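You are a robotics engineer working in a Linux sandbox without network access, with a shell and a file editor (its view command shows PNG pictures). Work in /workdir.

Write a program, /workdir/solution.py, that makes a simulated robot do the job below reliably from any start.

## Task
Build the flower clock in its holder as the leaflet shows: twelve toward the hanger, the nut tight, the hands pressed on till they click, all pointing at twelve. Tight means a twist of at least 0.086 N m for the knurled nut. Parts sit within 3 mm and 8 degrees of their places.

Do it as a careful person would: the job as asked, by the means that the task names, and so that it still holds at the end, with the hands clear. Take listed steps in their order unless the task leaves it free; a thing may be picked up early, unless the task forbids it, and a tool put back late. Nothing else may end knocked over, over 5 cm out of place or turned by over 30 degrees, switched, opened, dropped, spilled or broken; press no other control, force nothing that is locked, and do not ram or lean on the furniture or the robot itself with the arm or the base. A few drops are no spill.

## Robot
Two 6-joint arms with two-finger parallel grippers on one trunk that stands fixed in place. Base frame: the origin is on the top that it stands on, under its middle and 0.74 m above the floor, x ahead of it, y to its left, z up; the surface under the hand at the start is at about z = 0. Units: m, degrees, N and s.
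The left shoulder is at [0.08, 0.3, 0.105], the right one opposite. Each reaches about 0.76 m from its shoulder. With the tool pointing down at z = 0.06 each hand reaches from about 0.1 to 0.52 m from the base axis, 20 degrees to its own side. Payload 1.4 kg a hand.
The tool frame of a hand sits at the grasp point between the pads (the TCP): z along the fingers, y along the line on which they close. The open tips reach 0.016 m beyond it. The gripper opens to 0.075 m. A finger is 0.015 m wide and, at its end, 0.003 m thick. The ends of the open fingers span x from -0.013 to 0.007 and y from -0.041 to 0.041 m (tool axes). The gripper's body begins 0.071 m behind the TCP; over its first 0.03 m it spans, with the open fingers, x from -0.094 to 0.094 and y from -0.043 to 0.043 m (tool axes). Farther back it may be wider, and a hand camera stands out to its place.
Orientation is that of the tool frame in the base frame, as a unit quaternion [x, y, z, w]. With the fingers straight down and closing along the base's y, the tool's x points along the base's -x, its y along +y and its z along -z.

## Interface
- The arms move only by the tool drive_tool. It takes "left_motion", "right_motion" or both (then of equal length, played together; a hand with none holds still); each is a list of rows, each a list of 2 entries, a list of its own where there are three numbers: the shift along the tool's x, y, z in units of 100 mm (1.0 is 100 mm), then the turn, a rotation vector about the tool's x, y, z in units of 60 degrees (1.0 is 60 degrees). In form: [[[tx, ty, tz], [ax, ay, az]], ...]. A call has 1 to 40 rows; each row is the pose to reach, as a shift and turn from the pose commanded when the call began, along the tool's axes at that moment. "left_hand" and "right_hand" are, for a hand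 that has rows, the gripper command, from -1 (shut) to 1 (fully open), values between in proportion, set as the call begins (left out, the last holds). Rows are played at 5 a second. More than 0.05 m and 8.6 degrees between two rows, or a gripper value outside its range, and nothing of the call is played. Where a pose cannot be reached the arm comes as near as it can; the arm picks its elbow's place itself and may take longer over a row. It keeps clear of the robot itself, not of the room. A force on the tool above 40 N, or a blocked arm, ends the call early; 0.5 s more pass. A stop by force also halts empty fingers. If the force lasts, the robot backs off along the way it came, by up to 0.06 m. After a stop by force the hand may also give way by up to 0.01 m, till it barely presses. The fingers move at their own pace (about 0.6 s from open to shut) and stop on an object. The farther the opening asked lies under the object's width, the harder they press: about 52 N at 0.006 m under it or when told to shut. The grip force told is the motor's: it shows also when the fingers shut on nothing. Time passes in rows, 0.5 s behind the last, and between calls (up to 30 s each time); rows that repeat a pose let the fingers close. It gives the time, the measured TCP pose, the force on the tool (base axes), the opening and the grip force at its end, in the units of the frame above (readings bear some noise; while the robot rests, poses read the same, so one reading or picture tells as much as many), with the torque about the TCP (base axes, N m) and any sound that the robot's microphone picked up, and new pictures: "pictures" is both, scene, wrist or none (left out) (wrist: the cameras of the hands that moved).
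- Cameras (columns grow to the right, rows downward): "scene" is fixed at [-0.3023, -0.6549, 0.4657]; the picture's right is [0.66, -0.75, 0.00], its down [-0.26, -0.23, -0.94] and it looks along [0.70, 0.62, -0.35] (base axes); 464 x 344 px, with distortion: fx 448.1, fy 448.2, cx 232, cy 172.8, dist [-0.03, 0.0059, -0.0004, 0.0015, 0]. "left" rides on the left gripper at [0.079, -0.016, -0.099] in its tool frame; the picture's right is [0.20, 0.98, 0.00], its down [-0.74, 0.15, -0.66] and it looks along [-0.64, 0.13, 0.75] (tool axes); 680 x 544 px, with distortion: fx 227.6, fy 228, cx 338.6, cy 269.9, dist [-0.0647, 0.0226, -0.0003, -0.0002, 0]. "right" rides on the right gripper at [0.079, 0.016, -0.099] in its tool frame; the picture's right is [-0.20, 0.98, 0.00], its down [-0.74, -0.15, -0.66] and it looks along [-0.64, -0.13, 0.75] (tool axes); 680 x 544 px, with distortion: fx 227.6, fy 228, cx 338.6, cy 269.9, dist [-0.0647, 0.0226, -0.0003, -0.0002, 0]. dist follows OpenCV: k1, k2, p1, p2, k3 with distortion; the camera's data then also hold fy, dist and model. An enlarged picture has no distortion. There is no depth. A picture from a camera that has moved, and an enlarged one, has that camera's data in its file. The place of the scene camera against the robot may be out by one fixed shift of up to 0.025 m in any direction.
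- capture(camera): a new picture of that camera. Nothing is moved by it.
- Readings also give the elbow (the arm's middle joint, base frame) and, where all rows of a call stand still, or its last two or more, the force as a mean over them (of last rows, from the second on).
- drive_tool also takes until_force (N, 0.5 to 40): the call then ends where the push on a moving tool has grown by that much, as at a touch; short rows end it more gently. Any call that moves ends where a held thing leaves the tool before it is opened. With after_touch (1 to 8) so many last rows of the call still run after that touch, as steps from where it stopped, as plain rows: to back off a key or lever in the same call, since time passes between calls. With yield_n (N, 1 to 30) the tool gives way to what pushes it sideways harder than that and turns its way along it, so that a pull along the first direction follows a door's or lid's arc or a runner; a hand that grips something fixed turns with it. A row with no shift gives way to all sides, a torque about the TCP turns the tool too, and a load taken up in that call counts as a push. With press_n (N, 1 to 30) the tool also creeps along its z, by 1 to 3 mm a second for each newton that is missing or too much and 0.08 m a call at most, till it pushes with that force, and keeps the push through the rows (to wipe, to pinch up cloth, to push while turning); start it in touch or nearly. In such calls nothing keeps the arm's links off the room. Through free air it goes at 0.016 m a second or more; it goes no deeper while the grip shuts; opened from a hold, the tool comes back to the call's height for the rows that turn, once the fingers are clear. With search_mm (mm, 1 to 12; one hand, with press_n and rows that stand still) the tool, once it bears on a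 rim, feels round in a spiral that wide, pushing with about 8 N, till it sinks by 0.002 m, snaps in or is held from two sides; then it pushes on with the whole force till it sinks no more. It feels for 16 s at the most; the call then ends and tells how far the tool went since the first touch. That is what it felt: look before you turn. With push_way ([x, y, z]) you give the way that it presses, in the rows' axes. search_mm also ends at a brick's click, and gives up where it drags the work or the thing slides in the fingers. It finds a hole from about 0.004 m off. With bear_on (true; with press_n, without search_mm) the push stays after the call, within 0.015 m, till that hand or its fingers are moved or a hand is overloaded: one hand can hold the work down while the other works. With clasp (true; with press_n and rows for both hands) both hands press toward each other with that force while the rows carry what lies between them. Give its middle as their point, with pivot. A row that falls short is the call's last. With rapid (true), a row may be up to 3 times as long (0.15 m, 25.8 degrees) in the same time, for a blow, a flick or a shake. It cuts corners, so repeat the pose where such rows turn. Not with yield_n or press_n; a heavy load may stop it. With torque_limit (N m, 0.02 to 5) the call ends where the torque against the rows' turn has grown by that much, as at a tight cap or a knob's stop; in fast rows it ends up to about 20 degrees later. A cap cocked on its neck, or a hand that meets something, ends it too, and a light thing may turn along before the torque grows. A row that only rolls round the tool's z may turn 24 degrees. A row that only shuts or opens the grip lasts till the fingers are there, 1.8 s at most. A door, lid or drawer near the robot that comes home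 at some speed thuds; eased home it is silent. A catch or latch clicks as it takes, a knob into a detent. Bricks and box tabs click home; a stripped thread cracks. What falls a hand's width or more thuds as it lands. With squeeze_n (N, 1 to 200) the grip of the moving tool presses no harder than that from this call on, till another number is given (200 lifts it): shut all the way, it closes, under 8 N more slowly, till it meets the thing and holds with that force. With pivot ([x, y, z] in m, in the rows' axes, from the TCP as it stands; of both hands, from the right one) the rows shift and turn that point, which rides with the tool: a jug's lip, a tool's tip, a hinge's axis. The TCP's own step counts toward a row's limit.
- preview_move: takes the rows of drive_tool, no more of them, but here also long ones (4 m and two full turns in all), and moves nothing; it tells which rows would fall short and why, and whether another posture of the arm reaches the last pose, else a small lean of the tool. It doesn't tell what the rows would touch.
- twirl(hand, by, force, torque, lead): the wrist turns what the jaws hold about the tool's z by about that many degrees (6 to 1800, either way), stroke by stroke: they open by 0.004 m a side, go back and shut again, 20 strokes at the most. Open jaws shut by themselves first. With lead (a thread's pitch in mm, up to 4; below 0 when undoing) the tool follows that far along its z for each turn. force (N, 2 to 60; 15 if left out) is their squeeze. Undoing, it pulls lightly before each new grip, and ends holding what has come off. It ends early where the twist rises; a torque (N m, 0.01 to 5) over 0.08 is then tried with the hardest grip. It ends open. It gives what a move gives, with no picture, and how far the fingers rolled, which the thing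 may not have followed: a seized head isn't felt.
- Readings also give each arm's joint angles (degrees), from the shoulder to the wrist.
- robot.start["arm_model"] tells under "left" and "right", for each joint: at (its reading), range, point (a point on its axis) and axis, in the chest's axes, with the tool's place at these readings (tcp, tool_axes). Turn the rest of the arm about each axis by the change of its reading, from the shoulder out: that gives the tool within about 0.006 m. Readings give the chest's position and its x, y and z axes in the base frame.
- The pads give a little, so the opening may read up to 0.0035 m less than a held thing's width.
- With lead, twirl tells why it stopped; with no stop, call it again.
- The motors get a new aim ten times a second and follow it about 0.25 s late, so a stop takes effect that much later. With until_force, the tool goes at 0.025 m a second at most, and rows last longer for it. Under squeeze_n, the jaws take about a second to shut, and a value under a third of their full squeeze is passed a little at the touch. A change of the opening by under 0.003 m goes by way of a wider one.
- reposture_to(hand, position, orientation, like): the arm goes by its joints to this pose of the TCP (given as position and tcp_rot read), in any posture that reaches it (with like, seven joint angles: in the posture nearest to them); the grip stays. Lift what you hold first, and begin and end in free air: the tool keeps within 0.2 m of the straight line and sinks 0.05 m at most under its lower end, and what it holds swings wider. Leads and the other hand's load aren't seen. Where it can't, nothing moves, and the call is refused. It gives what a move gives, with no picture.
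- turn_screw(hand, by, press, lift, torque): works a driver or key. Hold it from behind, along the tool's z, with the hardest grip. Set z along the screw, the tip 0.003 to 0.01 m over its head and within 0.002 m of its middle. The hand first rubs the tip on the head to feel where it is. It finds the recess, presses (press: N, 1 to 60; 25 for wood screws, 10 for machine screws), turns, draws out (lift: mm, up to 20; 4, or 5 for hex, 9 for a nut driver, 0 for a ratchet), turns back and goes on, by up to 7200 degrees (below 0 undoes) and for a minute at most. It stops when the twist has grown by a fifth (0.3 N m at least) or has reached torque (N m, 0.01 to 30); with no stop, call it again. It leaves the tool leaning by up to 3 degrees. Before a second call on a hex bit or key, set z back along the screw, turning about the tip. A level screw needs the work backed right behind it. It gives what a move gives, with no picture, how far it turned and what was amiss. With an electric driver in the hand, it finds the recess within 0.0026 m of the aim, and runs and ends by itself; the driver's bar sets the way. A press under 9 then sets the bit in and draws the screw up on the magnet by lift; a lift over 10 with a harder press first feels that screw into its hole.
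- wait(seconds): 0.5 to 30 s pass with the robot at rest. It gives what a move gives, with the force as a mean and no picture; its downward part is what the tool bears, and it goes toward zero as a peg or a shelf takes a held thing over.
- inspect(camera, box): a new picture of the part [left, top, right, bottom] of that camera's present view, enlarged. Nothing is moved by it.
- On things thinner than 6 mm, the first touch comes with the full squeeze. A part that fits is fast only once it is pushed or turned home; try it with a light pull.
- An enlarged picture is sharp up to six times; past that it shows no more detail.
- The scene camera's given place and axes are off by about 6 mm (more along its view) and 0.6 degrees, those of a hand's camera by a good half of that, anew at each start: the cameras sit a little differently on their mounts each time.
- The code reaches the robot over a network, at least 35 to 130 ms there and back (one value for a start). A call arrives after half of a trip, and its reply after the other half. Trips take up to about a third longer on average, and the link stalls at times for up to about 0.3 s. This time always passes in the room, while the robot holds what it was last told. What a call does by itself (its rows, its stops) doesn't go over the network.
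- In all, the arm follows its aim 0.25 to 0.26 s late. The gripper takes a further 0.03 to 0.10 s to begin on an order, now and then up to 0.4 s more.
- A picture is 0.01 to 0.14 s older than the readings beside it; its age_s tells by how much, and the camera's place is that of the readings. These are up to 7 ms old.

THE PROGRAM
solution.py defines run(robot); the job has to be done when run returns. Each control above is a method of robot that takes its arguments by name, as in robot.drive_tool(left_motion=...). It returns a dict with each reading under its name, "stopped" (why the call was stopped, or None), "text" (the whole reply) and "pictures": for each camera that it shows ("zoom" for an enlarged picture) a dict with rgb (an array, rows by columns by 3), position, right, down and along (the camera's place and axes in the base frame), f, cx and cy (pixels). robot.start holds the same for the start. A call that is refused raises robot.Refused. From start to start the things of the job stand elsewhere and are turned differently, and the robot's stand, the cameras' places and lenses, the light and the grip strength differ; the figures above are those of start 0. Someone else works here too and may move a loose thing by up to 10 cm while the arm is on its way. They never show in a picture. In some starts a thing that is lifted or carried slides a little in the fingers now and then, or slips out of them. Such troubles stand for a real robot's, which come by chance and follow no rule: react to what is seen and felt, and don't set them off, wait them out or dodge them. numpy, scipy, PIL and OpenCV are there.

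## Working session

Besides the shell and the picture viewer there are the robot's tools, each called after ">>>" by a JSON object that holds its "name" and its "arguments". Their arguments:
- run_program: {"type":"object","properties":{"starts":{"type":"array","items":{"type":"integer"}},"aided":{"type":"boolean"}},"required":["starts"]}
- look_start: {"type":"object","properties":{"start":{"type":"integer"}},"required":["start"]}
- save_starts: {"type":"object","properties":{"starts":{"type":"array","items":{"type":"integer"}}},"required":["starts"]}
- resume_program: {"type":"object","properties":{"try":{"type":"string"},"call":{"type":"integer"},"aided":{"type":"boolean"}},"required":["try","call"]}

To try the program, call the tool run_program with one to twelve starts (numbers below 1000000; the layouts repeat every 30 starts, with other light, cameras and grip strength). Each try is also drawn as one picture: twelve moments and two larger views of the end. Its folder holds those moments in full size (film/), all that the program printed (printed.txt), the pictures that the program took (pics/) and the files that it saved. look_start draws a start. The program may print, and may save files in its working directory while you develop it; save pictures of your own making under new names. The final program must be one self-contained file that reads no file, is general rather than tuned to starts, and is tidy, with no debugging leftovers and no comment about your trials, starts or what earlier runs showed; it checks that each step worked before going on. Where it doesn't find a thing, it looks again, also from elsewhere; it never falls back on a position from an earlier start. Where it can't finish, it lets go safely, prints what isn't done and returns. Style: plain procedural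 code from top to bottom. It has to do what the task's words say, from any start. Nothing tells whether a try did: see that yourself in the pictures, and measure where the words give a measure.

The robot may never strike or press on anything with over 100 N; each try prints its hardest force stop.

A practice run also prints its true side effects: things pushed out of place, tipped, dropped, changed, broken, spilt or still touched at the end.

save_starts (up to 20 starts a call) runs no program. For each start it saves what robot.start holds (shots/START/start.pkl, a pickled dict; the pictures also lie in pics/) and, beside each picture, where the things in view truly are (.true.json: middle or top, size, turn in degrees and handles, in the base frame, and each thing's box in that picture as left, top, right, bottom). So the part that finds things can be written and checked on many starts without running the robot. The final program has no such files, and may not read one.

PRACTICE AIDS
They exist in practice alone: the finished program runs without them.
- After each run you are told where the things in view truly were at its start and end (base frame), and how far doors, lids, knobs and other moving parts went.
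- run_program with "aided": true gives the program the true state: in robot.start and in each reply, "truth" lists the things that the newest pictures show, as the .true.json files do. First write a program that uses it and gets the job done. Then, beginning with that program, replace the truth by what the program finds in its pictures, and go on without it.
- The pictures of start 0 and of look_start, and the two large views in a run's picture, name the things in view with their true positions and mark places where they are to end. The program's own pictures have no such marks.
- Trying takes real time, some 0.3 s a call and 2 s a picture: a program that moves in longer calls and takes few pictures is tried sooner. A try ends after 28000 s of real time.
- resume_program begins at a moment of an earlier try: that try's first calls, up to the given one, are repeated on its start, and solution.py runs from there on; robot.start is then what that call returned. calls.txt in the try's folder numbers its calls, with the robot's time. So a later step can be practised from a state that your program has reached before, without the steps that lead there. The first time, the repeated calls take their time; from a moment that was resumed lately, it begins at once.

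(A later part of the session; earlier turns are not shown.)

View /workdir/tmp/m1.png

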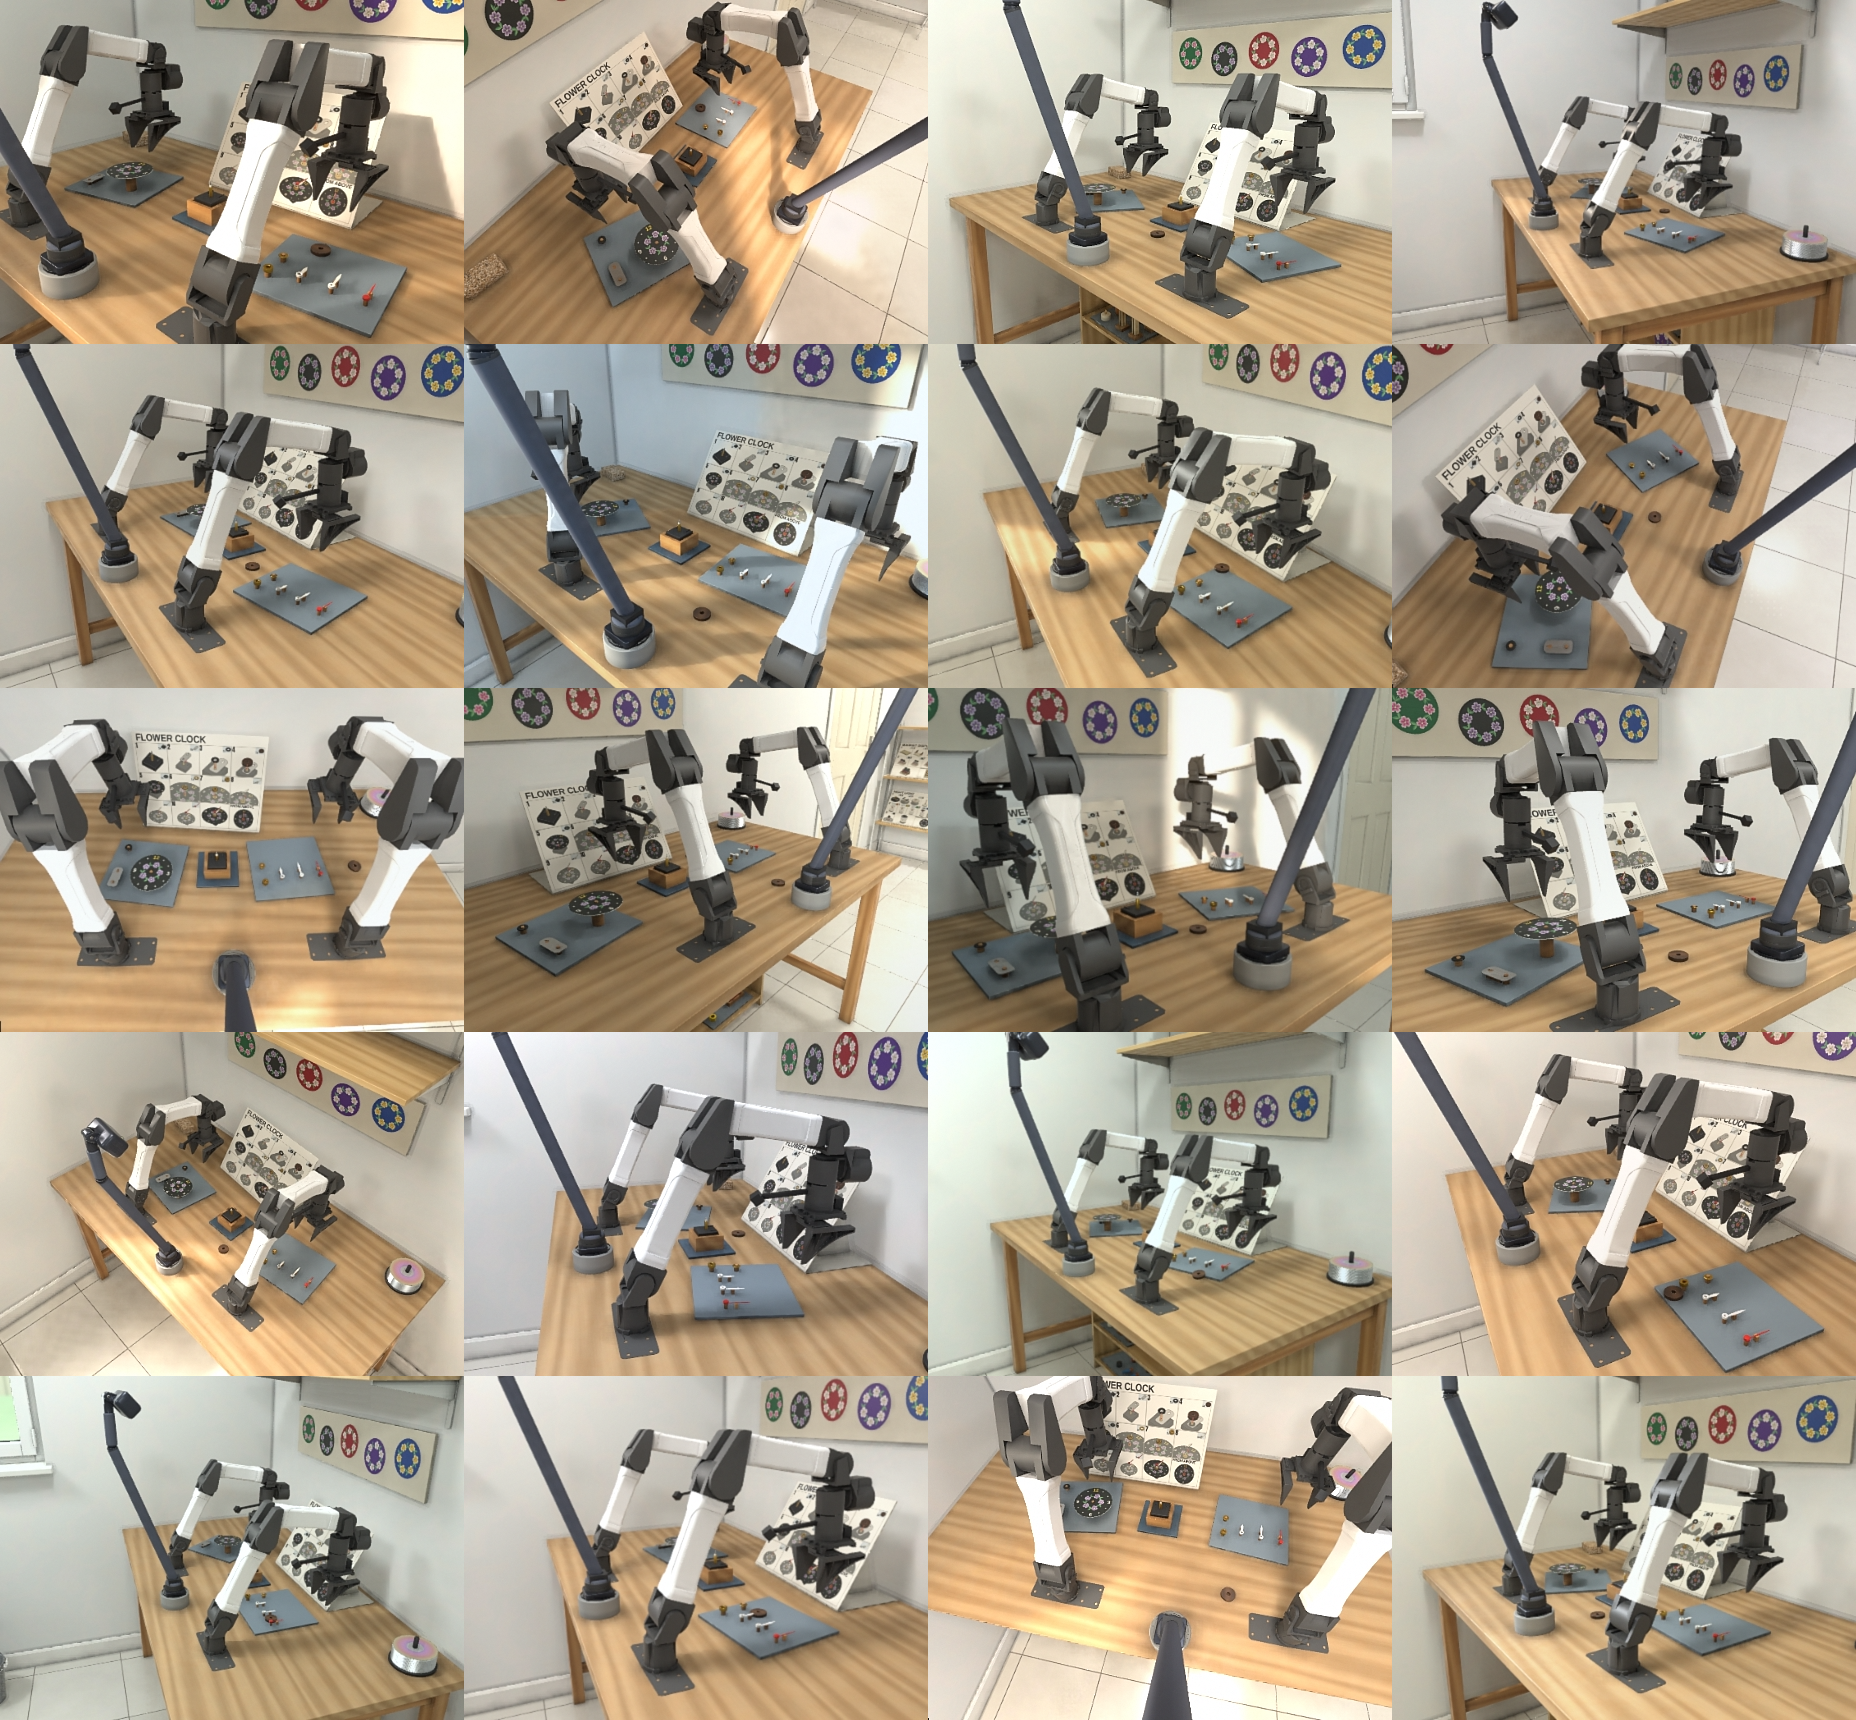

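```bash
cd /workdir; cat > solution.py <<'E'
import numpy as np, cv2
def run(robot):
    def save(n,p): cv2.imwrite(n+'.png', p['rgb'][:,:,::-1])
    for i,box in enumerate([[125,35,275,150],[130,50,200,102],[195,50,268,102],[128,92,200,145],[195,92,268,147],[190,150,245,200]]):
        r=robot.inspect(camera='scene',box=box)
        print(r['text']); print({k:(v.shape if k=='rgb' else v) for k,v in r['pictures']['zoom'].items()})
        save(f'z{i}',r['pictures']['zoom'])
    print([a for a in dir(robot) if not a.startswith('_')])
E
```

```text
(no output)
```

>>> {"name": "run_program", "arguments": {"starts": [8], "aided": true}}

```text
start 8: the program ran to its end; ended at 0 s after 6 calls; force stops 0; side effects: none; picture: runs/003_start8/film.png
truly, at the start (base frame, m): steel hanger middle [0.274, 0.351, 0.021], turned -98.0 degrees; rubber gasket middle [0.384, 0.336, 0.021], turned -98.0 degrees; dial spacer middle [0.304, -0.403, 0.004], turned 166.0 degrees; flowered dial middle [0.262, 0.227, 0.064], turned -98.0 degrees; knurled nut middle [0.243, -0.103, 0.024], turned -86.0 degrees; hour hand middle [0.275, -0.156, 0.023], turned -86.0 degrees; minute hand middle [0.286, -0.215, 0.023], turned -86.0 degrees; second hand middle [0.291, -0.275, 0.023], turned -86.0 degrees; dial board middle [0.304, 0.271, 0.034], turned -98.0 degrees; hands board middle [0.308, -0.184, 0.012], turned -86.0 degrees; clock leaflet middle [0.567, 0.094, 0.133], turned -96.0 degrees; clock movement middle [0.305, 0.04, 0.067], turned -90.0 degrees; clock holder middle [0.305, 0.04, 0.024], turned -90.0 degrees; cd spindle middle [0.575, -0.58, 0.043], turned 90.0 degrees; cork block middle [0.565, 0.66, 0.018], turned -102.0 degrees
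truly, at the end (base frame, m): steel hanger middle [0.274, 0.351, 0.021], turned -98.0 degrees; rubber gasket middle [0.384, 0.336, 0.021], turned -98.0 degrees; dial spacer middle [0.304, -0.403, 0.004], turned 166.0 degrees; flowered dial middle [0.262, 0.227, 0.064], turned -98.0 degrees; knurled nut middle [0.243, -0.103, 0.024], turned -86.0 degrees; hour hand middle [0.275, -0.156, 0.023], turned -86.0 degrees; minute hand middle [0.286, -0.215, 0.023], turned -86.0 degrees; second hand middle [0.291, -0.275, 0.023], turned -86.0 degrees; dial board middle [0.304, 0.271, 0.034], turned -98.0 degrees; hands board middle [0.308, -0.184, 0.012], turned -86.0 degrees; clock leaflet middle [0.567, 0.094, 0.133], turned -96.0 degrees; clock movement middle [0.305, 0.04, 0.067], turned -90.0 degrees; clock holder middle [0.305, 0.04, 0.024], turned -90.0 degrees; cd spindle middle [0.575, -0.58, 0.043], turned 90.0 degrees; cork block middle [0.565, 0.66, 0.018], turned -102.0 degrees
2.97 times; it has an f, cx and cy of its own
{'position': array([-0.0735, -0.0025,  0.606 ]), 'right': array([-0.0287, -0.9996,  0.    ]), 'down': array([-0.8397,  0.0241, -0.5425]), 'along': array([ 0.5422, -0.0156, -0.8401]), 'f': 663.3, 'cx': 329.5, 'cy': 415.7, 'age_s': 0.027, 'rgb': (348, 464, 3)}
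6.48 times; it has an f, cx and cy of its own
{'position': array([-0.0735, -0.0025,  0.606 ]), 'right': array([-0.0287, -0.9996,  0.    ]), 'down': array([-0.8397,  0.0241, -0.5425]), 'along': array([ 0.5422, -0.0156, -0.8401]), 'f': 1449.4, 'cx': 672.2, 'cy': 807.6, 'age_s': 0.03, 'rgb': (348, 464, 3)}
6.30 times; it has an f, cx and cy of its own
{'position': array([-0.0735, -0.0025,  0.606 ]), 'right': array([-0.0287, -0.9996,  0.    ]), 'down': array([-0.8397,  0.0241, -0.5425]), 'along': array([ 0.5422, -0.0156, -0.8401]), 'f': 1409.7, 'cx': 235.8, 'cy': 787.9, 'age_s': 0.044, 'rgb': (348, 464, 3)}
6.34 times; it has an f, cx and cy of its own
{'position': array([-0.0735, -0.0025,  0.606 ]), 'right': array([-0.0287, -0.9996,  0.    ]), 'down': array([-0.8397,  0.0241, -0.5425]), 'along': array([ 0.5422, -0.0156, -0.8401]), 'f': 1417.8, 'cx': 667.1, 'cy': 520.5, 'age_s': 0.047, 'rgb': (348, 464, 3)}
6.28 times; it has an f, cx and cy of its own
{'position': array([-0.0735, -0.0025,  0.606 ]), 'right': array([-0.0287, -0.9996,  0.    ]), 'down': array([-0.8397,  0.0241, -0.5425]), 'along': array([ 0.5422, -0.0156, -0.8401]), 'f': 1404.9, 'cx': 235.6, 'cy': 509.7, 'age_s': 0.027, 'rgb': (348, 464, 3)}
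6.94 times; it has an f, cx and cy of its own
{'position': array([-0.0735, -0.0025,  0.606 ]), 'right': array([-0.0287, -0.9996,  0.    ]), 'down': array([-0.8397,  0.0241, -0.5425]), 'along': array([ 0.5422, -0.0156, -0.8401]), 'f': 1553.2, 'cx': 333.0, 'cy': 158.4, 'age_s': 0.03, 'rgb': (348, 464, 3)}
['Refused', 'start']
```

```bash
cd /workdir; ls -R runs/003_start8; cat runs/003_start8/calls.txt; python3 -c "
import cv2,numpy as np,glob
f=sorted(glob.glob('runs/003_start8/**/z?.png',recursive=True)); print(f)
ims=[cv2.resize(cv2.imread(x),None,fx=2,fy=2,interpolation=cv2.INTER_CUBIC) for x in f]
cv2.imwrite('tmp/m.png',np.vstack([np.hstack(ims[1:3]),np.hstack(ims[3:5])]))"
```

```text
runs/003_start8:
calls.txt
film
film.png
pics
printed.txt
solution.py
z0.png
z1.png
z2.png
z3.png
z4.png
z5.png

runs/003_start8/film:
00_0s.png
01_0s.png
02_0s.png
03_0s.png
04_0s.png
05_0s.png
06_0s.png
07_0s.png
08_0s.png
09_0s.png
10_0s.png
11_0s.png

runs/003_start8/pics:
000_left.json
000_left.png
000_right.json
000_right.png
000_scene.json
000_scene.png
001_zoom.json
001_zoom.png
002_zoom.json
002_zoom.png
003_zoom.json
003_zoom.png
004_zoom.json
004_zoom.png
005_zoom.json
005_zoom.png
006_zoom.json
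006_zoom.png
1 0.1 s inspect
2 0.2 s inspect
3 0.2 s inspect
4 0.3 s inspect
5 0.4 s inspect
6 0.5 s inspect
['runs/003_start8/z0.png', 'runs/003_start8/z1.png', 'runs/003_start8/z2.png', 'runs/003_start8/z3.png', 'runs/003_start8/z4.png', 'runs/003_start8/z5.png']
```

View /workdir/tmp/m.png

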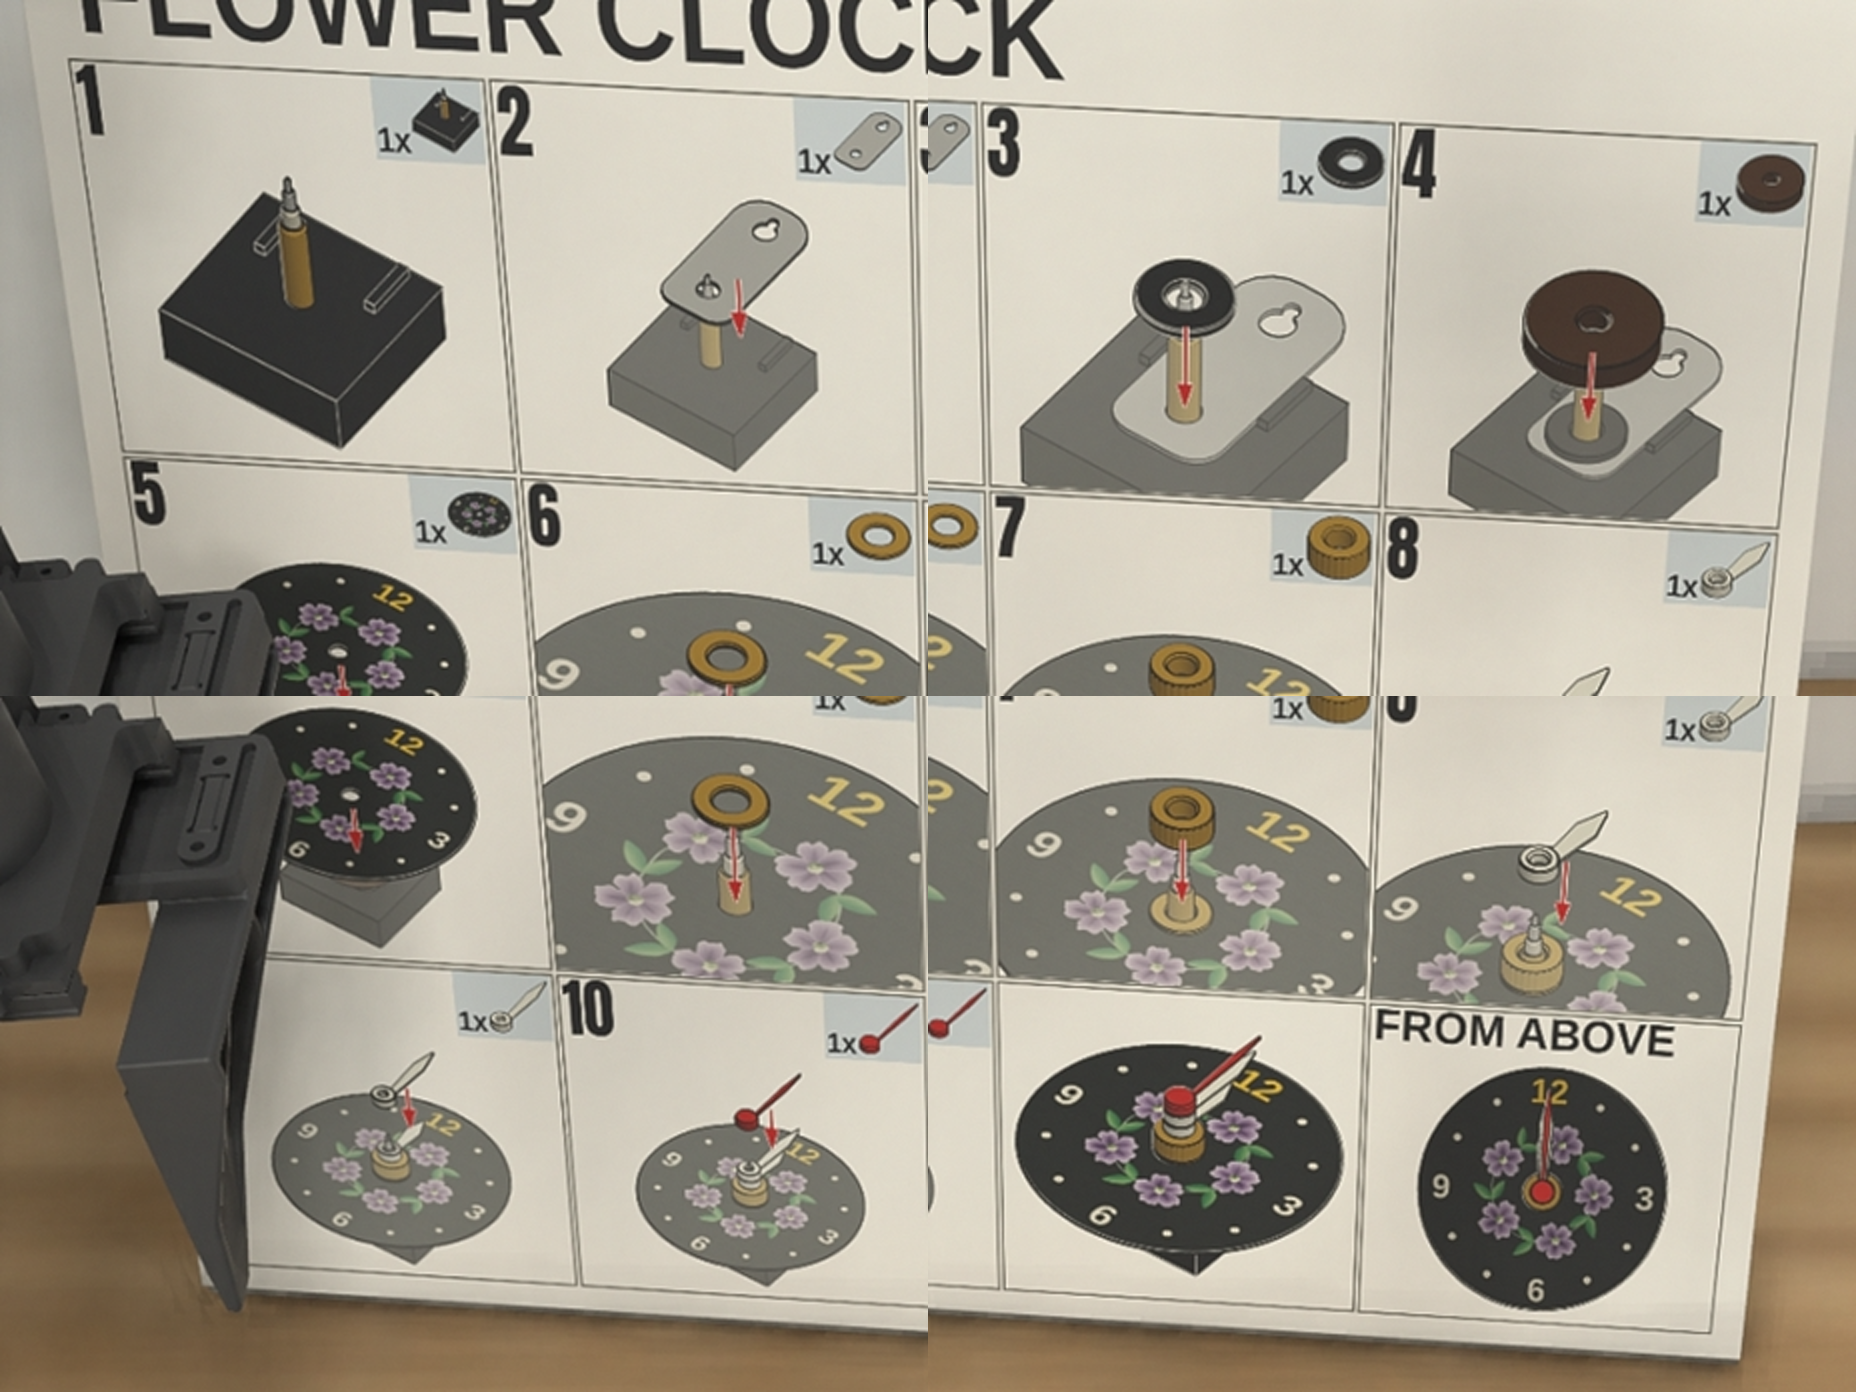

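```bash
cd /workdir; mkdir -p dev; cat > dev/base.py <<'E'
import numpy as np, cv2, pickle
from scipy.spatial.transform import Rotation as Rot
np.set_printoptions(precision=4,suppress=True,linewidth=200)
DOWN=np.array([[-1.,0,0],[0,1,0],[0,0,-1]])
def down(yaw): return Rot.from_euler('z',yaw,degrees=True).as_matrix()@DOWN
class S: pass
def init(robot):
    S.robot=robot; S.r=robot.start; S.n=0
def pose(h): return np.array(S.r[h+'_position']), Rot.from_quat(S.r[h+'_tcp_rot']).as_matrix()
def call(name,**k):
    r=getattr(S.robot,name)(**k); S.n+=1
    if 'left_position' in r: S.r=r
    return r
def rows(dp,drot,step=0.03,ang=7,hold=0):
    n=int(max(1,np.ceil(np.linalg.norm(dp)/step),np.ceil(np.degrees(np.linalg.norm(drot))/ang)))
    out=[[(dp*(i+1)/n*10).tolist(),(np.degrees(drot)*(i+1)/n/60).tolist()] for i in range(n)]
    return out+[out[-1]]*hold
def goto(h,p,R,step=0.03,hold=1,**k):
    p0,R0=pose(h)
    dp=R0.T@(np.array(p)-p0); dr=Rot.from_matrix(R0.T@R).as_rotvec()
    return call('drive_tool',**{h+'_motion':rows(dp,dr,step,hold=hold)},**k)
def shift(h,d,step=0.03,hold=0,**k):
    p0,R0=pose(h)
    return call('drive_tool',**{h+'_motion':rows(R0.T@np.array(d,float),np.zeros(3),step,hold=hold)},**k)
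def grip(h,w,n=4,**k):
    return call('drive_tool',**{h+'_motion':[[[0,0,0],[0,0,0]]]*n,h+'_hand':float(np.clip(w/0.075*2-1,-1,1))},**k)
def truth(name):
    return [t for t in S.truth if t['name']==name][0]
def save(n,p):
    cv2.imwrite(n+'.png', p['rgb'][:,:,::-1])
def snap(h,n):
    p=call('capture',camera=h)['pictures'][h]; save(n,p); return p
def project(p,X):
    d=np.array(X)-p['position']; x=d@p['right']/(d@p['along']); y=d@p['down']/(d@p['along'])
    k=p.get('dist',[0]*5); r2=x*x+y*y; s=1+k[0]*r2+k[1]*r2*r2
    return np.array([p['cx']+p['f']*x*s,p['cy']+p['f']*y*s])
def zoom(h,c,w,n):
    r=call('inspect',camera=h,box=[int(c[0]-w/2),int(c[1]-w*.4),int(c[0]+w/2),int(c[1]+w*.4)]); p=r['pictures']['zoom']; save(n,p); return p
E
cat dev/base.py - > solution.py <<'E'
def run(robot):
    init(robot)
    print(robot.start['truth'])
    T=robot.start['truth']; S.truth=T['things'] if isinstance(T,dict) else T
    h='right'
    c=np.array(truth('clock movement')['centre'])
    r=goto(h,[0.3,-0.2,0.16],down(0)); print(r['text']); print(r.keys())
    r=goto(h,c+[0,0,0.08],down(0)); print(r['text'])
    p=snap(h,'a0')
    q=project(p,c); print(q)
    z=zoom(h,q,200,'a1'); print({k:(v.shape if k=='rgb' else v) for k,v in z.items()})
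    z=zoom(h,project(p,c+[0,0,0.015]),100,'a2')
    for ax in range(3):
        for d in [0.001]*6+[-0.001]*12+[0.001]*6:
            v=np.zeros(3); v[ax]=d
            r=shift(h,v); print(ax,d,r['t'],r[h+'_position'],r[h+'_tcp_rot'],r[h+'_ft_force'],r[h+'_joint angles'])
    r=goto(h,[0.3,-0.2,0.16],down(0))
    for n in ['knurled nut','hour hand','minute hand','second hand']:
        c=np.array(truth(n)['centre'])
        r=goto(h,c+[0,0,0.05],down(0))
        p=snap(h,'b_'+n[:4]); zoom(h,project(p,c),130,'c_'+n[:4])
    h='left'
    for n in ['flowered dial','steel hanger','rubber gasket']:
        c=np.array(truth(n)['centre'])
        r=goto(h,[c[0],c[1],0.115],down(0))
        p=snap(h,'b_'+n[:4]); zoom(h,project(p,c),130 if n[0]!='f' else 280,'c_'+n[:4])
E
```

```text
(no output)
```

>>> {"name": "run_program", "arguments": {"starts": [0], "aided": true}}

```text
start 0: the program ran to its end; ended at 79 s after 99 calls; force stops 0; side effects: none; picture: runs/004_start0/film.png
truly, at the start (base frame, m): steel hanger middle [0.291, 0.374, 0.021], turned -76.0 degrees; rubber gasket middle [0.399, 0.4, 0.021], turned -76.0 degrees; dial spacer middle [0.381, -0.286, 0.012], turned -74.0 degrees; flowered dial middle [0.326, 0.254, 0.064], turned -76.0 degrees; brass washer middle [0.304, -0.25, 0.021], turned -82.0 degrees; knurled nut middle [0.244, -0.258, 0.024], turned -82.0 degrees; hour hand middle [0.28, -0.309, 0.023], turned -82.0 degrees; minute hand middle [0.295, -0.368, 0.023], turned -82.0 degrees; second hand middle [0.305, -0.427, 0.023], turned -82.0 degrees; dial board middle [0.348, 0.311, 0.034], turned -76.0 degrees; hands board middle [0.315, -0.335, 0.012], turned -82.0 degrees; clock movement middle [0.355, -0.01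, 0.067], turned -90.0 degrees; clock leaflet middle [0.604, -0.068, 0.133], turned -87.0 degrees; clock holder middle [0.355, -0.01, 0.024], turned -90.0 degrees; cork block middle [0.615, 0.61, 0.018], turned -102.0 degrees; cd spindle middle [0.625, -0.63, 0.043], turned 90.0 degrees
truly, at the end (base frame, m): steel hanger middle [0.291, 0.374, 0.021], turned -76.0 degrees; rubber gasket middle [0.399, 0.4, 0.021], turned -76.0 degrees; dial spacer middle [0.381, -0.286, 0.012], turned -74.0 degrees; flowered dial middle [0.326, 0.254, 0.064], turned -76.0 degrees; brass washer middle [0.304, -0.25, 0.021], turned -82.0 degrees; knurled nut middle [0.244, -0.258, 0.024], turned -82.0 degrees; hour hand middle [0.28, -0.309, 0.023], turned -82.0 degrees; minute hand middle [0.295, -0.368, 0.023], turned -82.0 degrees; second hand middle [0.305, -0.427, 0.023], turned -82.0 degrees; hands board middle [0.315, -0.335, 0.012], turned -82.0 degrees; dial board middle [0.348, 0.311, 0.034], turned -76.0 degrees; cork block middle [0.615, 0.61, 0.018], turned -102.0 degrees; cd spindle middle [0.625, -0.63, 0.043], turned 90.0 degrees; clock movement middle [0.355, -0.01, 0.067], turned -90.0 degrees; clock holder middle [0.355, -0.01, 0.024], turned -90.0 degrees
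0.001 48.4 [0.3399, -0.071, 0.1457] [0.002, 1.0, 0.01, 0.011] [-1.9, -1.7, -3.0] [35.2, 27.4, 0.0, 65.5, 85.4, 89.9, 35.5]
2 0.001 49.2 [0.3399, -0.0712, 0.1458] [0.002, 1.0, 0.01, 0.011] [-1.3, -1.8, -2.1] [35.2, 27.4, 0.0, 65.5, 85.4, 89.9, 35.5]
2 -0.001 50.0 [0.3399, -0.0711, 0.1458] [0.002, 1.0, 0.01, 0.011] [-1.1, -2.1, -3.6] [35.2, 27.4, 0.0, 65.5, 85.4, 89.9, 35.5]
2 -0.001 50.9 [0.3401, -0.0712, 0.1459] [0.002, 1.0, 0.01, 0.012] [-1.2, -0.8, -2.6] [35.2, 27.4, 0.0, 65.5, 85.4, 89.9, 35.5]
2 -0.001 51.7 [0.34, -0.0711, 0.1459] [0.002, 1.0, 0.01, 0.012] [-0.6, -0.2, -2.5] [35.2, 27.4, 0.0, 65.4, 85.4, 89.9, 35.5]
2 -0.001 52.5 [0.34, -0.071, 0.1459] [0.002, 1.0, 0.01, 0.012] [0.1, 0.1, -1.4] [35.2, 27.4, 0.0, 65.4, 85.4, 89.9, 35.5]
2 -0.001 53.4 [0.3401, -0.0711, 0.1459] [0.002, 1.0, 0.01, 0.012] [1.5, 1.1, -1.2] [35.2, 27.4, 0.0, 65.4, 85.4, 89.9, 35.5]
2 -0.001 54.2 [0.3401, -0.0711, 0.146] [0.002, 1.0, 0.01, 0.012] [0.8, 0.4, -0.5] [35.2, 27.4, 0.0, 65.4, 85.4, 89.9, 35.5]
2 -0.001 55.0 [0.3401, -0.0709, 0.1458] [0.002, 1.0, 0.01, 0.012] [2.1, 0.8, 0.5] [35.2, 27.4, 0.0, 65.4, 85.3, 89.9, 35.5]
2 -0.001 55.9 [0.3402, -0.071, 0.1459] [0.002, 1.0, 0.01, 0.012] [4.2, 2.2, 2.3] [35.2, 27.4, 0.0, 65.4, 85.4, 89.9, 35.5]
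2 -0.001 56.7 [0.3396, -0.0715, 0.1447] [0.002, 1.0, 0.009, 0.01] [4.0, 2.4, 1.8] [35.2, 27.4, 0.0, 65.7, 85.3, 89.9, 35.5]
2 -0.001 57.5 [0.3387, -0.0721, 0.1435] [0.003, 1.0, 0.007, 0.009] [4.6, 1.9, 1.0] [35.2, 27.4, 0.0, 66.0, 85.3, 89.9, 35.5]
2 -0.001 58.3 [0.3373, -0.073, 0.1417] [0.003, 1.0, 0.004, 0.004] [4.7, 2.3, 1.8] [35.2, 27.4, 0.0, 66.5, 85.3, 89.9, 35.5]
2 -0.001 59.2 [0.3366, -0.0735, 0.1407] [0.003, 1.0, 0.004, 0.003] [3.5, 2.0, 1.8] [35.2, 27.4, 0.0, 66.8, 85.3, 89.9, 35.5]
2 0.001 60.0 [0.3363, -0.0736, 0.1406] [0.002, 1.0, 0.003, 0.003] [2.7, 1.1, 1.0] [35.2, 27.4, 0.0, 66.8, 85.3, 89.9, 35.5]
2 0.001 60.9 [0.3364, -0.0739, 0.1406] [0.002, 1.0, 0.003, 0.003] [1.7, 0.1, -0.3] [35.2, 27.4, 0.0, 66.8, 85.3, 89.9, 35.5]
2 0.001 61.7 [0.3362, -0.0738, 0.1407] [0.002, 1.0, 0.003, 0.003] [0.3, -0.8, -2.7] [35.2, 27.4, 0.0, 66.8, 85.4, 89.9, 35.5]
2 0.001 62.5 [0.3361, -0.0737, 0.1408] [0.002, 1.0, 0.003, 0.003] [-1.0, -0.7, -2.2] [35.2, 27.4, 0.0, 66.8, 85.4, 89.9, 35.5]
2 0.001 63.4 [0.3372, -0.0725, 0.1423] [0.003, 1.0, 0.005, 0.005] [-2.4, -2.8, -2.8] [35.2, 27.4, 0.0, 66.4, 85.4, 89.9, 35.5]
2 0.001 64.2 [0.3373, -0.0724, 0.1424] [0.003, 1.0, 0.005, 0.006] [-2.8, -2.1, -4.2] [35.2, 27.4, 0.0, 66.4, 85.4, 89.9, 35.5]
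```

```bash
cd /workdir; cut -c1-600 runs/004_start0/printed.txt | head -95; cat > dev/mont.py <<'E'
import sys,cv2,numpy as np
def mont(files,cols,out='/workdir/tmp/m.png',size=None):
    ims=[cv2.imread(f) if isinstance(f,str) else f for f in files]
    if size is None: size=(ims[0].shape[1],ims[0].shape[0])
    ims=[cv2.resize(i,size,interpolation=cv2.INTER_AREA) for i in ims]
    for i,f in zip(ims,files):
        if isinstance(f,str): cv2.putText(i,'/'.join(f.split('/')[-2:])[-34:-4],(3,14),0,0.45,(0,255,0),1)
    while len(ims)%cols: ims.append(np.zeros_like(ims[0]))
    cv2.imwrite(out,np.vstack([np.hstack(ims[i:i+cols]) for i in range(0,len(ims),cols)]))
if __name__=='__main__':
    a=sys.argv[1].split(':'); cols=int(a[0]); size=None
    if len(a)>1: size=(int(a[1]),int(int(a[1])*0.8))
    mont(sys.argv[2:],cols,size=size)
E
R=runs/004_start0; python3 dev/mont.py 3 $R/a0.png $R/a1.png $R/a2.png $R/c_knur.png $R/c_hour.png $R/c_minu.png $R/c_seco.png $R/c_stee.png $R/c_rubb.png
```

```text
[{'name': 'steel hanger', 'centre': [0.291, 0.374, 0.021], 'size': [0.03, 0.066, 0.001], 'yaw': -76.0, 'tilt': 0, 'foot_top_z': [0.02, 0.021]}, {'name': 'rubber gasket', 'centre': [0.399, 0.4, 0.021], 'size': [0.024, 0.023, 0.002], 'yaw': -76.0, 'tilt': 0, 'foot_top_z': [0.02, 0.023]}, {'name': 'dial spacer', 'centre': [0.381, -0.286, 0.012], 'size': [0.04, 0.038, 0.008], 'yaw': -74.0, 'tilt': 0, 'foot_top_z': [0.008, 0.016]}, {'name': 'flowered dial', 'centre': [0.326, 0.254, 0.064], 'size': [0.12, 0.12, 0.001], 'yaw': -76.0, 'tilt': 0, 'foot_top_z': [0.063, 0.064]}, {'name': 'brass washer', 
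t: 1.9
left_position: [0.3976, 0.2939, 0.1086]
left_tcp_rot: [-0.002, 1.0, -0.007, -0.006]
left_ft_force: [0.0, 0.6, 0.1]
left_moment: [0.0, 0.0, -0.01]
left_width: 0.0751
left_grip_force: 0.0
left_joint angles: [0.6, 25.1, 0.0, 77.6, 77.9, 89.2, 0.8]
left_elbow: [0.1935, 0.2952, 0.3433]
right_position: [0.3051, -0.1971, 0.1594]
right_tcp_rot: [-0.005, 1.0, 0.006, 0.001]
right_ft_force: [3.9, 0.5, 1.7]
right_moment: [0.08, -0.04, 0.07]
right_width: 0.0753
right_grip_force: 0.0
right_joint angles: [19.3, 7.8, 0.0, 88.5, 83.5, 89.4, 18.7]
right_elbow: [0.1095, -0.2793, 0.3671]
right joints allow a turn about the tool's z of: [100.0, -140.0]
chest position: [0.0, -0.0, 0.1049]
chest axes: [[1.0, 0.0, 0.0], [0.0, 1.0, 0.0], [0.0, 0.0, 1.0]]
dict_keys(['stopped', 'text', 't', 'left_position', 'left_tcp_rot', 'left_ft_force', 'left_moment', 'left_width', 'left_grip_force', 'left_joint angles', 'left_elbow', 'right_position', 'right_tcp_rot', 'right_ft_force', 'right_moment', 'right_width', 'right_grip_force', 'right_joint angles', 'right_elbow', "right joints allow a turn about the tool's z of", 'chest position', 'chest axes', 'truth', 'pictures'])
t: 3.5
left_position: [0.3976, 0.2939, 0.1086]
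left_tcp_rot: [-0.003, 1.0, -0.007, -0.006]
left_ft_force: [0.8, -1.1, -0.5]
left_moment: [0.0, -0.04, -0.04]
left_width: 0.0751
left_grip_force: 0.0
left_joint angles: [0.6, 25.1, 0.0, 77.6, 77.9, 89.2, 0.8]
left_elbow: [0.1935, 0.2952, 0.3433]
right_position: [0.3399, -0.0731, 0.1497]
right_tcp_rot: [-0.005, 1.0, 0.014, 0.015]
right_ft_force: [-4.8, -4.3, -4.8]
right_moment: [0.16, -0.12, 0.05]
right_width: 0.0753
right_grip_force: 0.0
right_joint angles: [34.9, 26.7, 0.0, 65.7, 85.3, 89.6, 34.4]
right_elbow: [0.1751, -0.2227, 0.3413]
right hand out of reach, approached as far as the arm can: row 5 (row 5: joint 4 at its end (1 is at the shoulder); short by 0.01 m and 0.0 degrees)
right joints allow a turn about the tool's z of: [80.0, -10.0]
chest position: [0.0, -0.0, 0.1049]
chest axes: [[1.0, 0.0, 0.0], [0.0, 1.0, 0.0], [0.0, 0.0, 1.0]]
[411.015  199.9451]
{'position': array([ 0.2581, -0.0594,  0.2458]), 'right': array([0.1963, 0.98  , 0.0336]), 'down': array([ 0.7179, -0.167 ,  0.6758]), 'along': array([ 0.668 , -0.1085, -0.7363]), 'f': 741.5, 'cx': 92.1, 'cy': 513.7, 'age_s': 0.112, 'rgb': (545, 680, 3)}
0 0.001 4.9 [0.3402, -0.0727, 0.15] [-0.002, 1.0, 0.015, 0.016] [-5.1, -4.3, -4.6] [34.9, 26.7, 0.0, 65.6, 85.3, 89.7, 34.7]
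0 0.001 5.7 [0.3416, -0.0716, 0.1511] [-0.002, 1.0, 0.017, 0.019] [-6.6, -4.9, -4.3] [34.9, 26.8, 0.0, 65.1, 85.3, 89.7, 34.7]
0 0.001 6.5 [0.3424, -0.0717, 0.15] [-0.001, 1.0, 0.016, 0.017] [-5.7, -5.0, -3.5] [34.9, 27.1, 0.0, 65.0, 85.3, 89.7, 34.7]
0 0.001 7.3 [0.3436, -0.0714, 0.1502] [-0.001, 1.0, 0.017, 0.019] [-5.7, -5.2, -4.5] [34.8, 27.2, 0.0, 64.7, 85.3, 89.7, 34.7]
0 0.001 8.2 [0.344, -0.071, 0.1503] [0.0, 1.0, 0.017, 0.02] [-5.8, -4.6, -4.5] [34.8, 27.3, 0.0, 64.5, 85.3, 89.7, 34.7]
0 0.001 9.0 [0.3448, -0.0709, 0.1497] [0.0, 1.0, 0.017, 0.019] [-7.3, -3.9, -3.8] [34.7, 27.5, 0.0, 64.4, 85.2, 89.7, 34.7]
0 -0.001 9.8 [0.3453, -0.0706, 0.1502] [0.0, 1.0, 0.017, 0.021] [-5.6, -4.4, -4.8] [34.7, 27.5, 0.0, 64.2, 85.2, 89.7, 34.7]
0 -0.001 10.6 [0.3452, -0.0702, 0.1504] [0.0, 1.0, 0.017, 0.021] [-4.5, -3.3, -3.2] [34.8, 27.5, 0.0, 64.2, 85.3, 89.7, 34.7]
0 -0.001 11.5 [0.3446, -0.0695, 0.1507] [-0.001, 1.0, 0.017, 0.021] [-2.2, -1.1, -0.9] [34.9, 27.5, 0.0, 64.1, 85.3, 89.7, 34.7]
0 -0.001 12.3 [0.3444, -0.0693, 0.1508] [-0.001, 1.0, 0.017, 0.021] [0.7, -0.9, -0.6] [35.0, 27.5, 0.0, 64.1, 85.3, 89.7, 34.8]
0 -0.001 13.1 [0.344, -0.0693, 0.1504] [-0.001, 1.0, 0.017, 0.02] [2.5, 1.6, 1.4] [35.0, 27.5, 0.0, 64.1, 85.3, 89.7, 34.9]
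0 -0.001 13.9 [0.344, -0.0693, 0.1503] [0.0, 1.0, 0.017, 0.02] [2.5, 1.4, 1.0] [35.0, 27.5, 0.0, 64.1, 85.3, 89.7, 34.9]
0 -0.001 14.8 [0.3421, -0.0704, 0.148] [0.0, 1.0, 0.014, 0.015] [2.9, 2.5, 1.8] [35.0, 27.5, 0.0, 64.8, 85.4, 89.7, 35.0]
0 -0.001 15.6 [0.342, -0.0704, 0.1479] [0.0, 1.0, 0.014, 0.015] [3.4, 1.8, 1.6] [35.0, 27.5, 0.0, 64.8, 85.4, 89.7, 35.0]
0 -0.001 16.4 [0.3409, -0.0699, 0.1469] [0.0, 1.0, 0.012, 0.013] [4.2, 2.1, 1.6] [35.2, 27.5, 0.0, 65.0, 85.4, 89.7, 35.2]
0 -0.001 17.3 [0.3386, -0.0702, 0.1447] [0.0, 1.0, 0.01, 0.01] [5.1, 2.6, 1.6] [35.3, 27.5, 0.0, 65.6, 85.4, 89.7, 35.3]
0 -0.001 18.1 [0.3374, -0.0711, 0.1431] [0.0, 1.0, 0.007, 0.006] [5.6, 3.2, 2.0] [35.3, 27.5, 0.0, 66.0, 85.4, 89.7, 35.4]
0 -0.001 18.9 [0.3366, -0.0712, 0.1426] [0.0, 1.0, 0.006, 0.004] [6.6, 2.8, 2.4] [35.4, 27.5, 0.0, 66.2, 85.5, 89.7, 35.4]
0 0.001 20.0 [0.3364, -0.0713, 0.1423] [0.0, 1.0, 0.006, 0.004] [5.8, 3.6, 2.7] [35.4, 27.5, 0.0, 66.3, 85.4, 89.7, 35.4]
0 0.001 20.8 [0.3364, -0.0714, 0.1423] [0.0, 1.0, 0.006, 0.004] [4.3, 2.4, 1.2] [35.4, 27.5, 0.0, 66.3, 85.4, 89.7, 35.4]
0 0.001 21.6 [0.3365, -0.0716, 0.1422] [0.0, 1.0, 0.006, 0.004] [1.6, 1.0, 0.0] [35.3, 27.5, 0.0, 66.3, 85.4, 89.7, 35.4]
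0 0.001 22.4 [0.3365, -0.0717, 0.1421] [0.0, 1.0, 0.006, 0.004] [0.1, 0.4, -2.2] [35.3, 27.5, 0.0, 66.4, 85.4, 89.7, 35.4]
0 0.001 23.3 [0.3368, -0.0718, 0.1418] [0.0, 1.0, 0.006, 0.004] [-2.4, -3.0, -3.9] [35.3, 27.5, 0.0, 66.4, 85.4, 89.7, 35.4]
0 0.001 24.1 [0.3371, -0.0721, 0.1419] [0.001, 1.0, 0.006, 0.004] [-1.9, -1.9, -3.3] [35.3, 27.5, 0.0, 66.4, 85.4, 89.7, 35.4]
1 0.001 24.9 [0.3378, -0.0711, 0.1435] [0.001, 1.0, 0.008, 0.007] [-3.4, -2.2, -4.1] [35.3, 27.5, 0.0, 66.0, 85.4, 89.7, 35.4]
1 0.001 25.7 [0.3384, -0.0703, 0.1443] [0.0, 1.0, 0.01, 0.009] [-3.4, -3.4, -3.3] [35.4, 27.5, 0.0, 65.7, 85.3, 89.7, 35.4]
1 0.001 26.5 [0.3393, -0.0694, 0.1459] [0.0, 1.0, 0.011, 0.011] [-4.2, -3.1, -3.9] [35.4, 27.5, 0.0, 65.4, 85.3, 89.7, 35.4]
1 0.001 27.4 [0.3393, -0.0694, 0.1459] [0.0, 1.0, 0.011, 0.012] [-3.6, -3.3, -3.4] [35.4, 27.5, 0.0, 65.3, 85.3, 89.7, 35.4]
1 0.001 28.3 [0.3392, -0.069, 0.1459] [0.0, 1.0, 0.011, 0.012] [-3.4, -3.1, -3.4] [35.4, 27.5, 0.0, 65.3, 85.3, 89.7, 35.4]
1 0.001 29.1 [0.3403, -0.0675, 0.1476] [0.0, 1.0, 0.014, 0.015] [-3.7, -4.9, -4.0] [35.5, 27.5, 0.0, 64.9, 85.3, 89.7, 35.5]
1 -0.001 29.9 [0.3403, -0.0674, 0.1476] [0.0, 1.0, 0.014, 0.015] [-4.1, -3.7, -3.9] [35.5, 27.5, 0.0, 64.9, 85.3, 89.7, 35.5]
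1 -0.001 30.8 [0.3404, -0.0674, 0.1476] [0.0, 1.0, 0.014, 0.015] [-3.9, -5.0, -2.6] [35.5, 27.5, 0.0, 64.9, 85.3, 89.7, 35.5]
1 -0.001 31.6 [0.3406, -0.0676, 0.1477] [0.0, 1.0, 0.014, 0.016] [-3.0, -2.0, -2.1] [35.5, 27.5, 0.0, 64.8, 85.3, 89.7, 35.5]
1 -0.001 32.4 [0.3407, -0.0676, 0.1479] [0.0, 1.0, 0.014, 0.016] [-0.2, 0.0, -0.5] [35.5, 27.5, 0.0, 64.8, 85.3, 89.7, 35.5]
1 -0.001 33.2 [0.341, -0.0683, 0.1482] [0.001, 1.0, 0.014, 0.016] [1.1, 1.1, 0.4] [35.4, 27.5, 0.0, 64.8, 85.3, 89.7, 35.5]
1 -0.001 34.1 [0.3411, -0.0687, 0.1482] [0.001, 1.0, 0.014, 0.016] [-0.3, -0.6, -0.3] [35.3, 27.5, 0.0, 64.8, 85.3, 89.7, 35.5]
1 -0.001 34.9 [0.3412, -0.069, 0.148] [0.001, 1.0, 0.014, 0.016] [2.3, 1.3, 0.7] [35.3, 27.5, 0.0, 64.8, 85.4, 89.7, 35.5]
1 -0.001 35.7 [0.3412, -0.0697, 0.1475] [0.002, 1.0, 0.013, 0.014] [1.6, 2.1, 2.2] [35.2, 27.5, 0.0, 65.0, 85.4, 89.7, 35.4]
1 -0.001 36.6 [0.34, -0.0707, 0.1459] [0.003, 1.0, 0.01, 0.011] [3.5, 3.6, 1.5] [35.2, 27.5, 0.0, 65.4, 85.4, 89.7, 35.4]
1 -0.001 37.4 [0.3401, -0.071, 0.1459] [0.003, 1.0, 0.01, 0.011] [3.2, 3.3, 1.7] [35.1, 27.5, 0.0, 65.4, 85.4, 89.8, 35.4]
1 -0.001 38.2 [0.3403, -0.0713, 0.1457] [0.003, 1.0, 0.01, 0.011] [3.8, 2.5, 1.9] [35.1, 27.4, 0.0, 65.4, 85.4, 89.8, 35.4]
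1 -0.001 39.0 [0.3398, -0.0735, 0.1442] [0.005, 1.0, 0.008, 0.008] [3.7, 3.9, 1.3] [34.8, 27.4, 0.0, 65.9, 85.4, 89.8, 35.4]
1 0.001 39.9 [0.3397, -0.0734, 0.1441] [0.005, 1.0, 0.008, 0.008] [3.2, 2.5, 1.4] [34.8, 27.4, 0.0, 65.9, 85.4, 89.8, 35.4]
1 0.001 40.9 [0.3397, -0.0734, 0.1442] [0.005, 1.0, 0.008, 0.008] [3.7, 2.2, 1.7] [34.8, 27.4, 0.0, 65.9, 85.4, 89.8, 35.4]
1 0.001 41.7 [0.3392, -0.0728, 0.1438] [0.004, 1.0, 0.008, 0.008] [-0.2, 0.0, -1.2] [34.9, 27.4, 0.0, 66.0, 85.4, 89.8, 35.4]
1 0.001 42.5 [0.3392, -0.0728, 0.1438] [0.004, 1.0, 0.008, 0.008] [0.9, -0.3, -1.5] [34.9, 27.4, 0.0, 66.0, 85.4, 89.8, 35.4]
1 0.001 43.4 [0.3387, -0.0719, 0.1439] [0.003, 1.0, 0.008, 0.008] [-2.6, -2.6, -4.3] [35.1, 27.4, 0.0, 66.0, 85.4, 89.8, 35.4]
1 0.001 44.2 [0.3388, -0.0719, 0.1439] [0.003, 1.0, 0.008, 0.008] [-3.5, -2.6, -3.4] [35.1, 27.4, 0.0, 66.0, 85.4, 89.8, 35.4]
2 0.001 45.1 [0.3398, -0.0713, 0.1452] [0.003, 1.0, 0.01, 0.01] [-2.9, -2.0, -3.3] [35.1, 27.4, 0.0, 65.6, 85.4, 89.8, 35.4]
2 0.001 45.9 [0.3399, -0.0712, 0.1454] [0.003, 1.0, 0.01, 0.01] [-4.0, -3.7, -2.9] [35.1, 27.4, 0.0, 65.6, 85.4, 89.8, 35.4]
```

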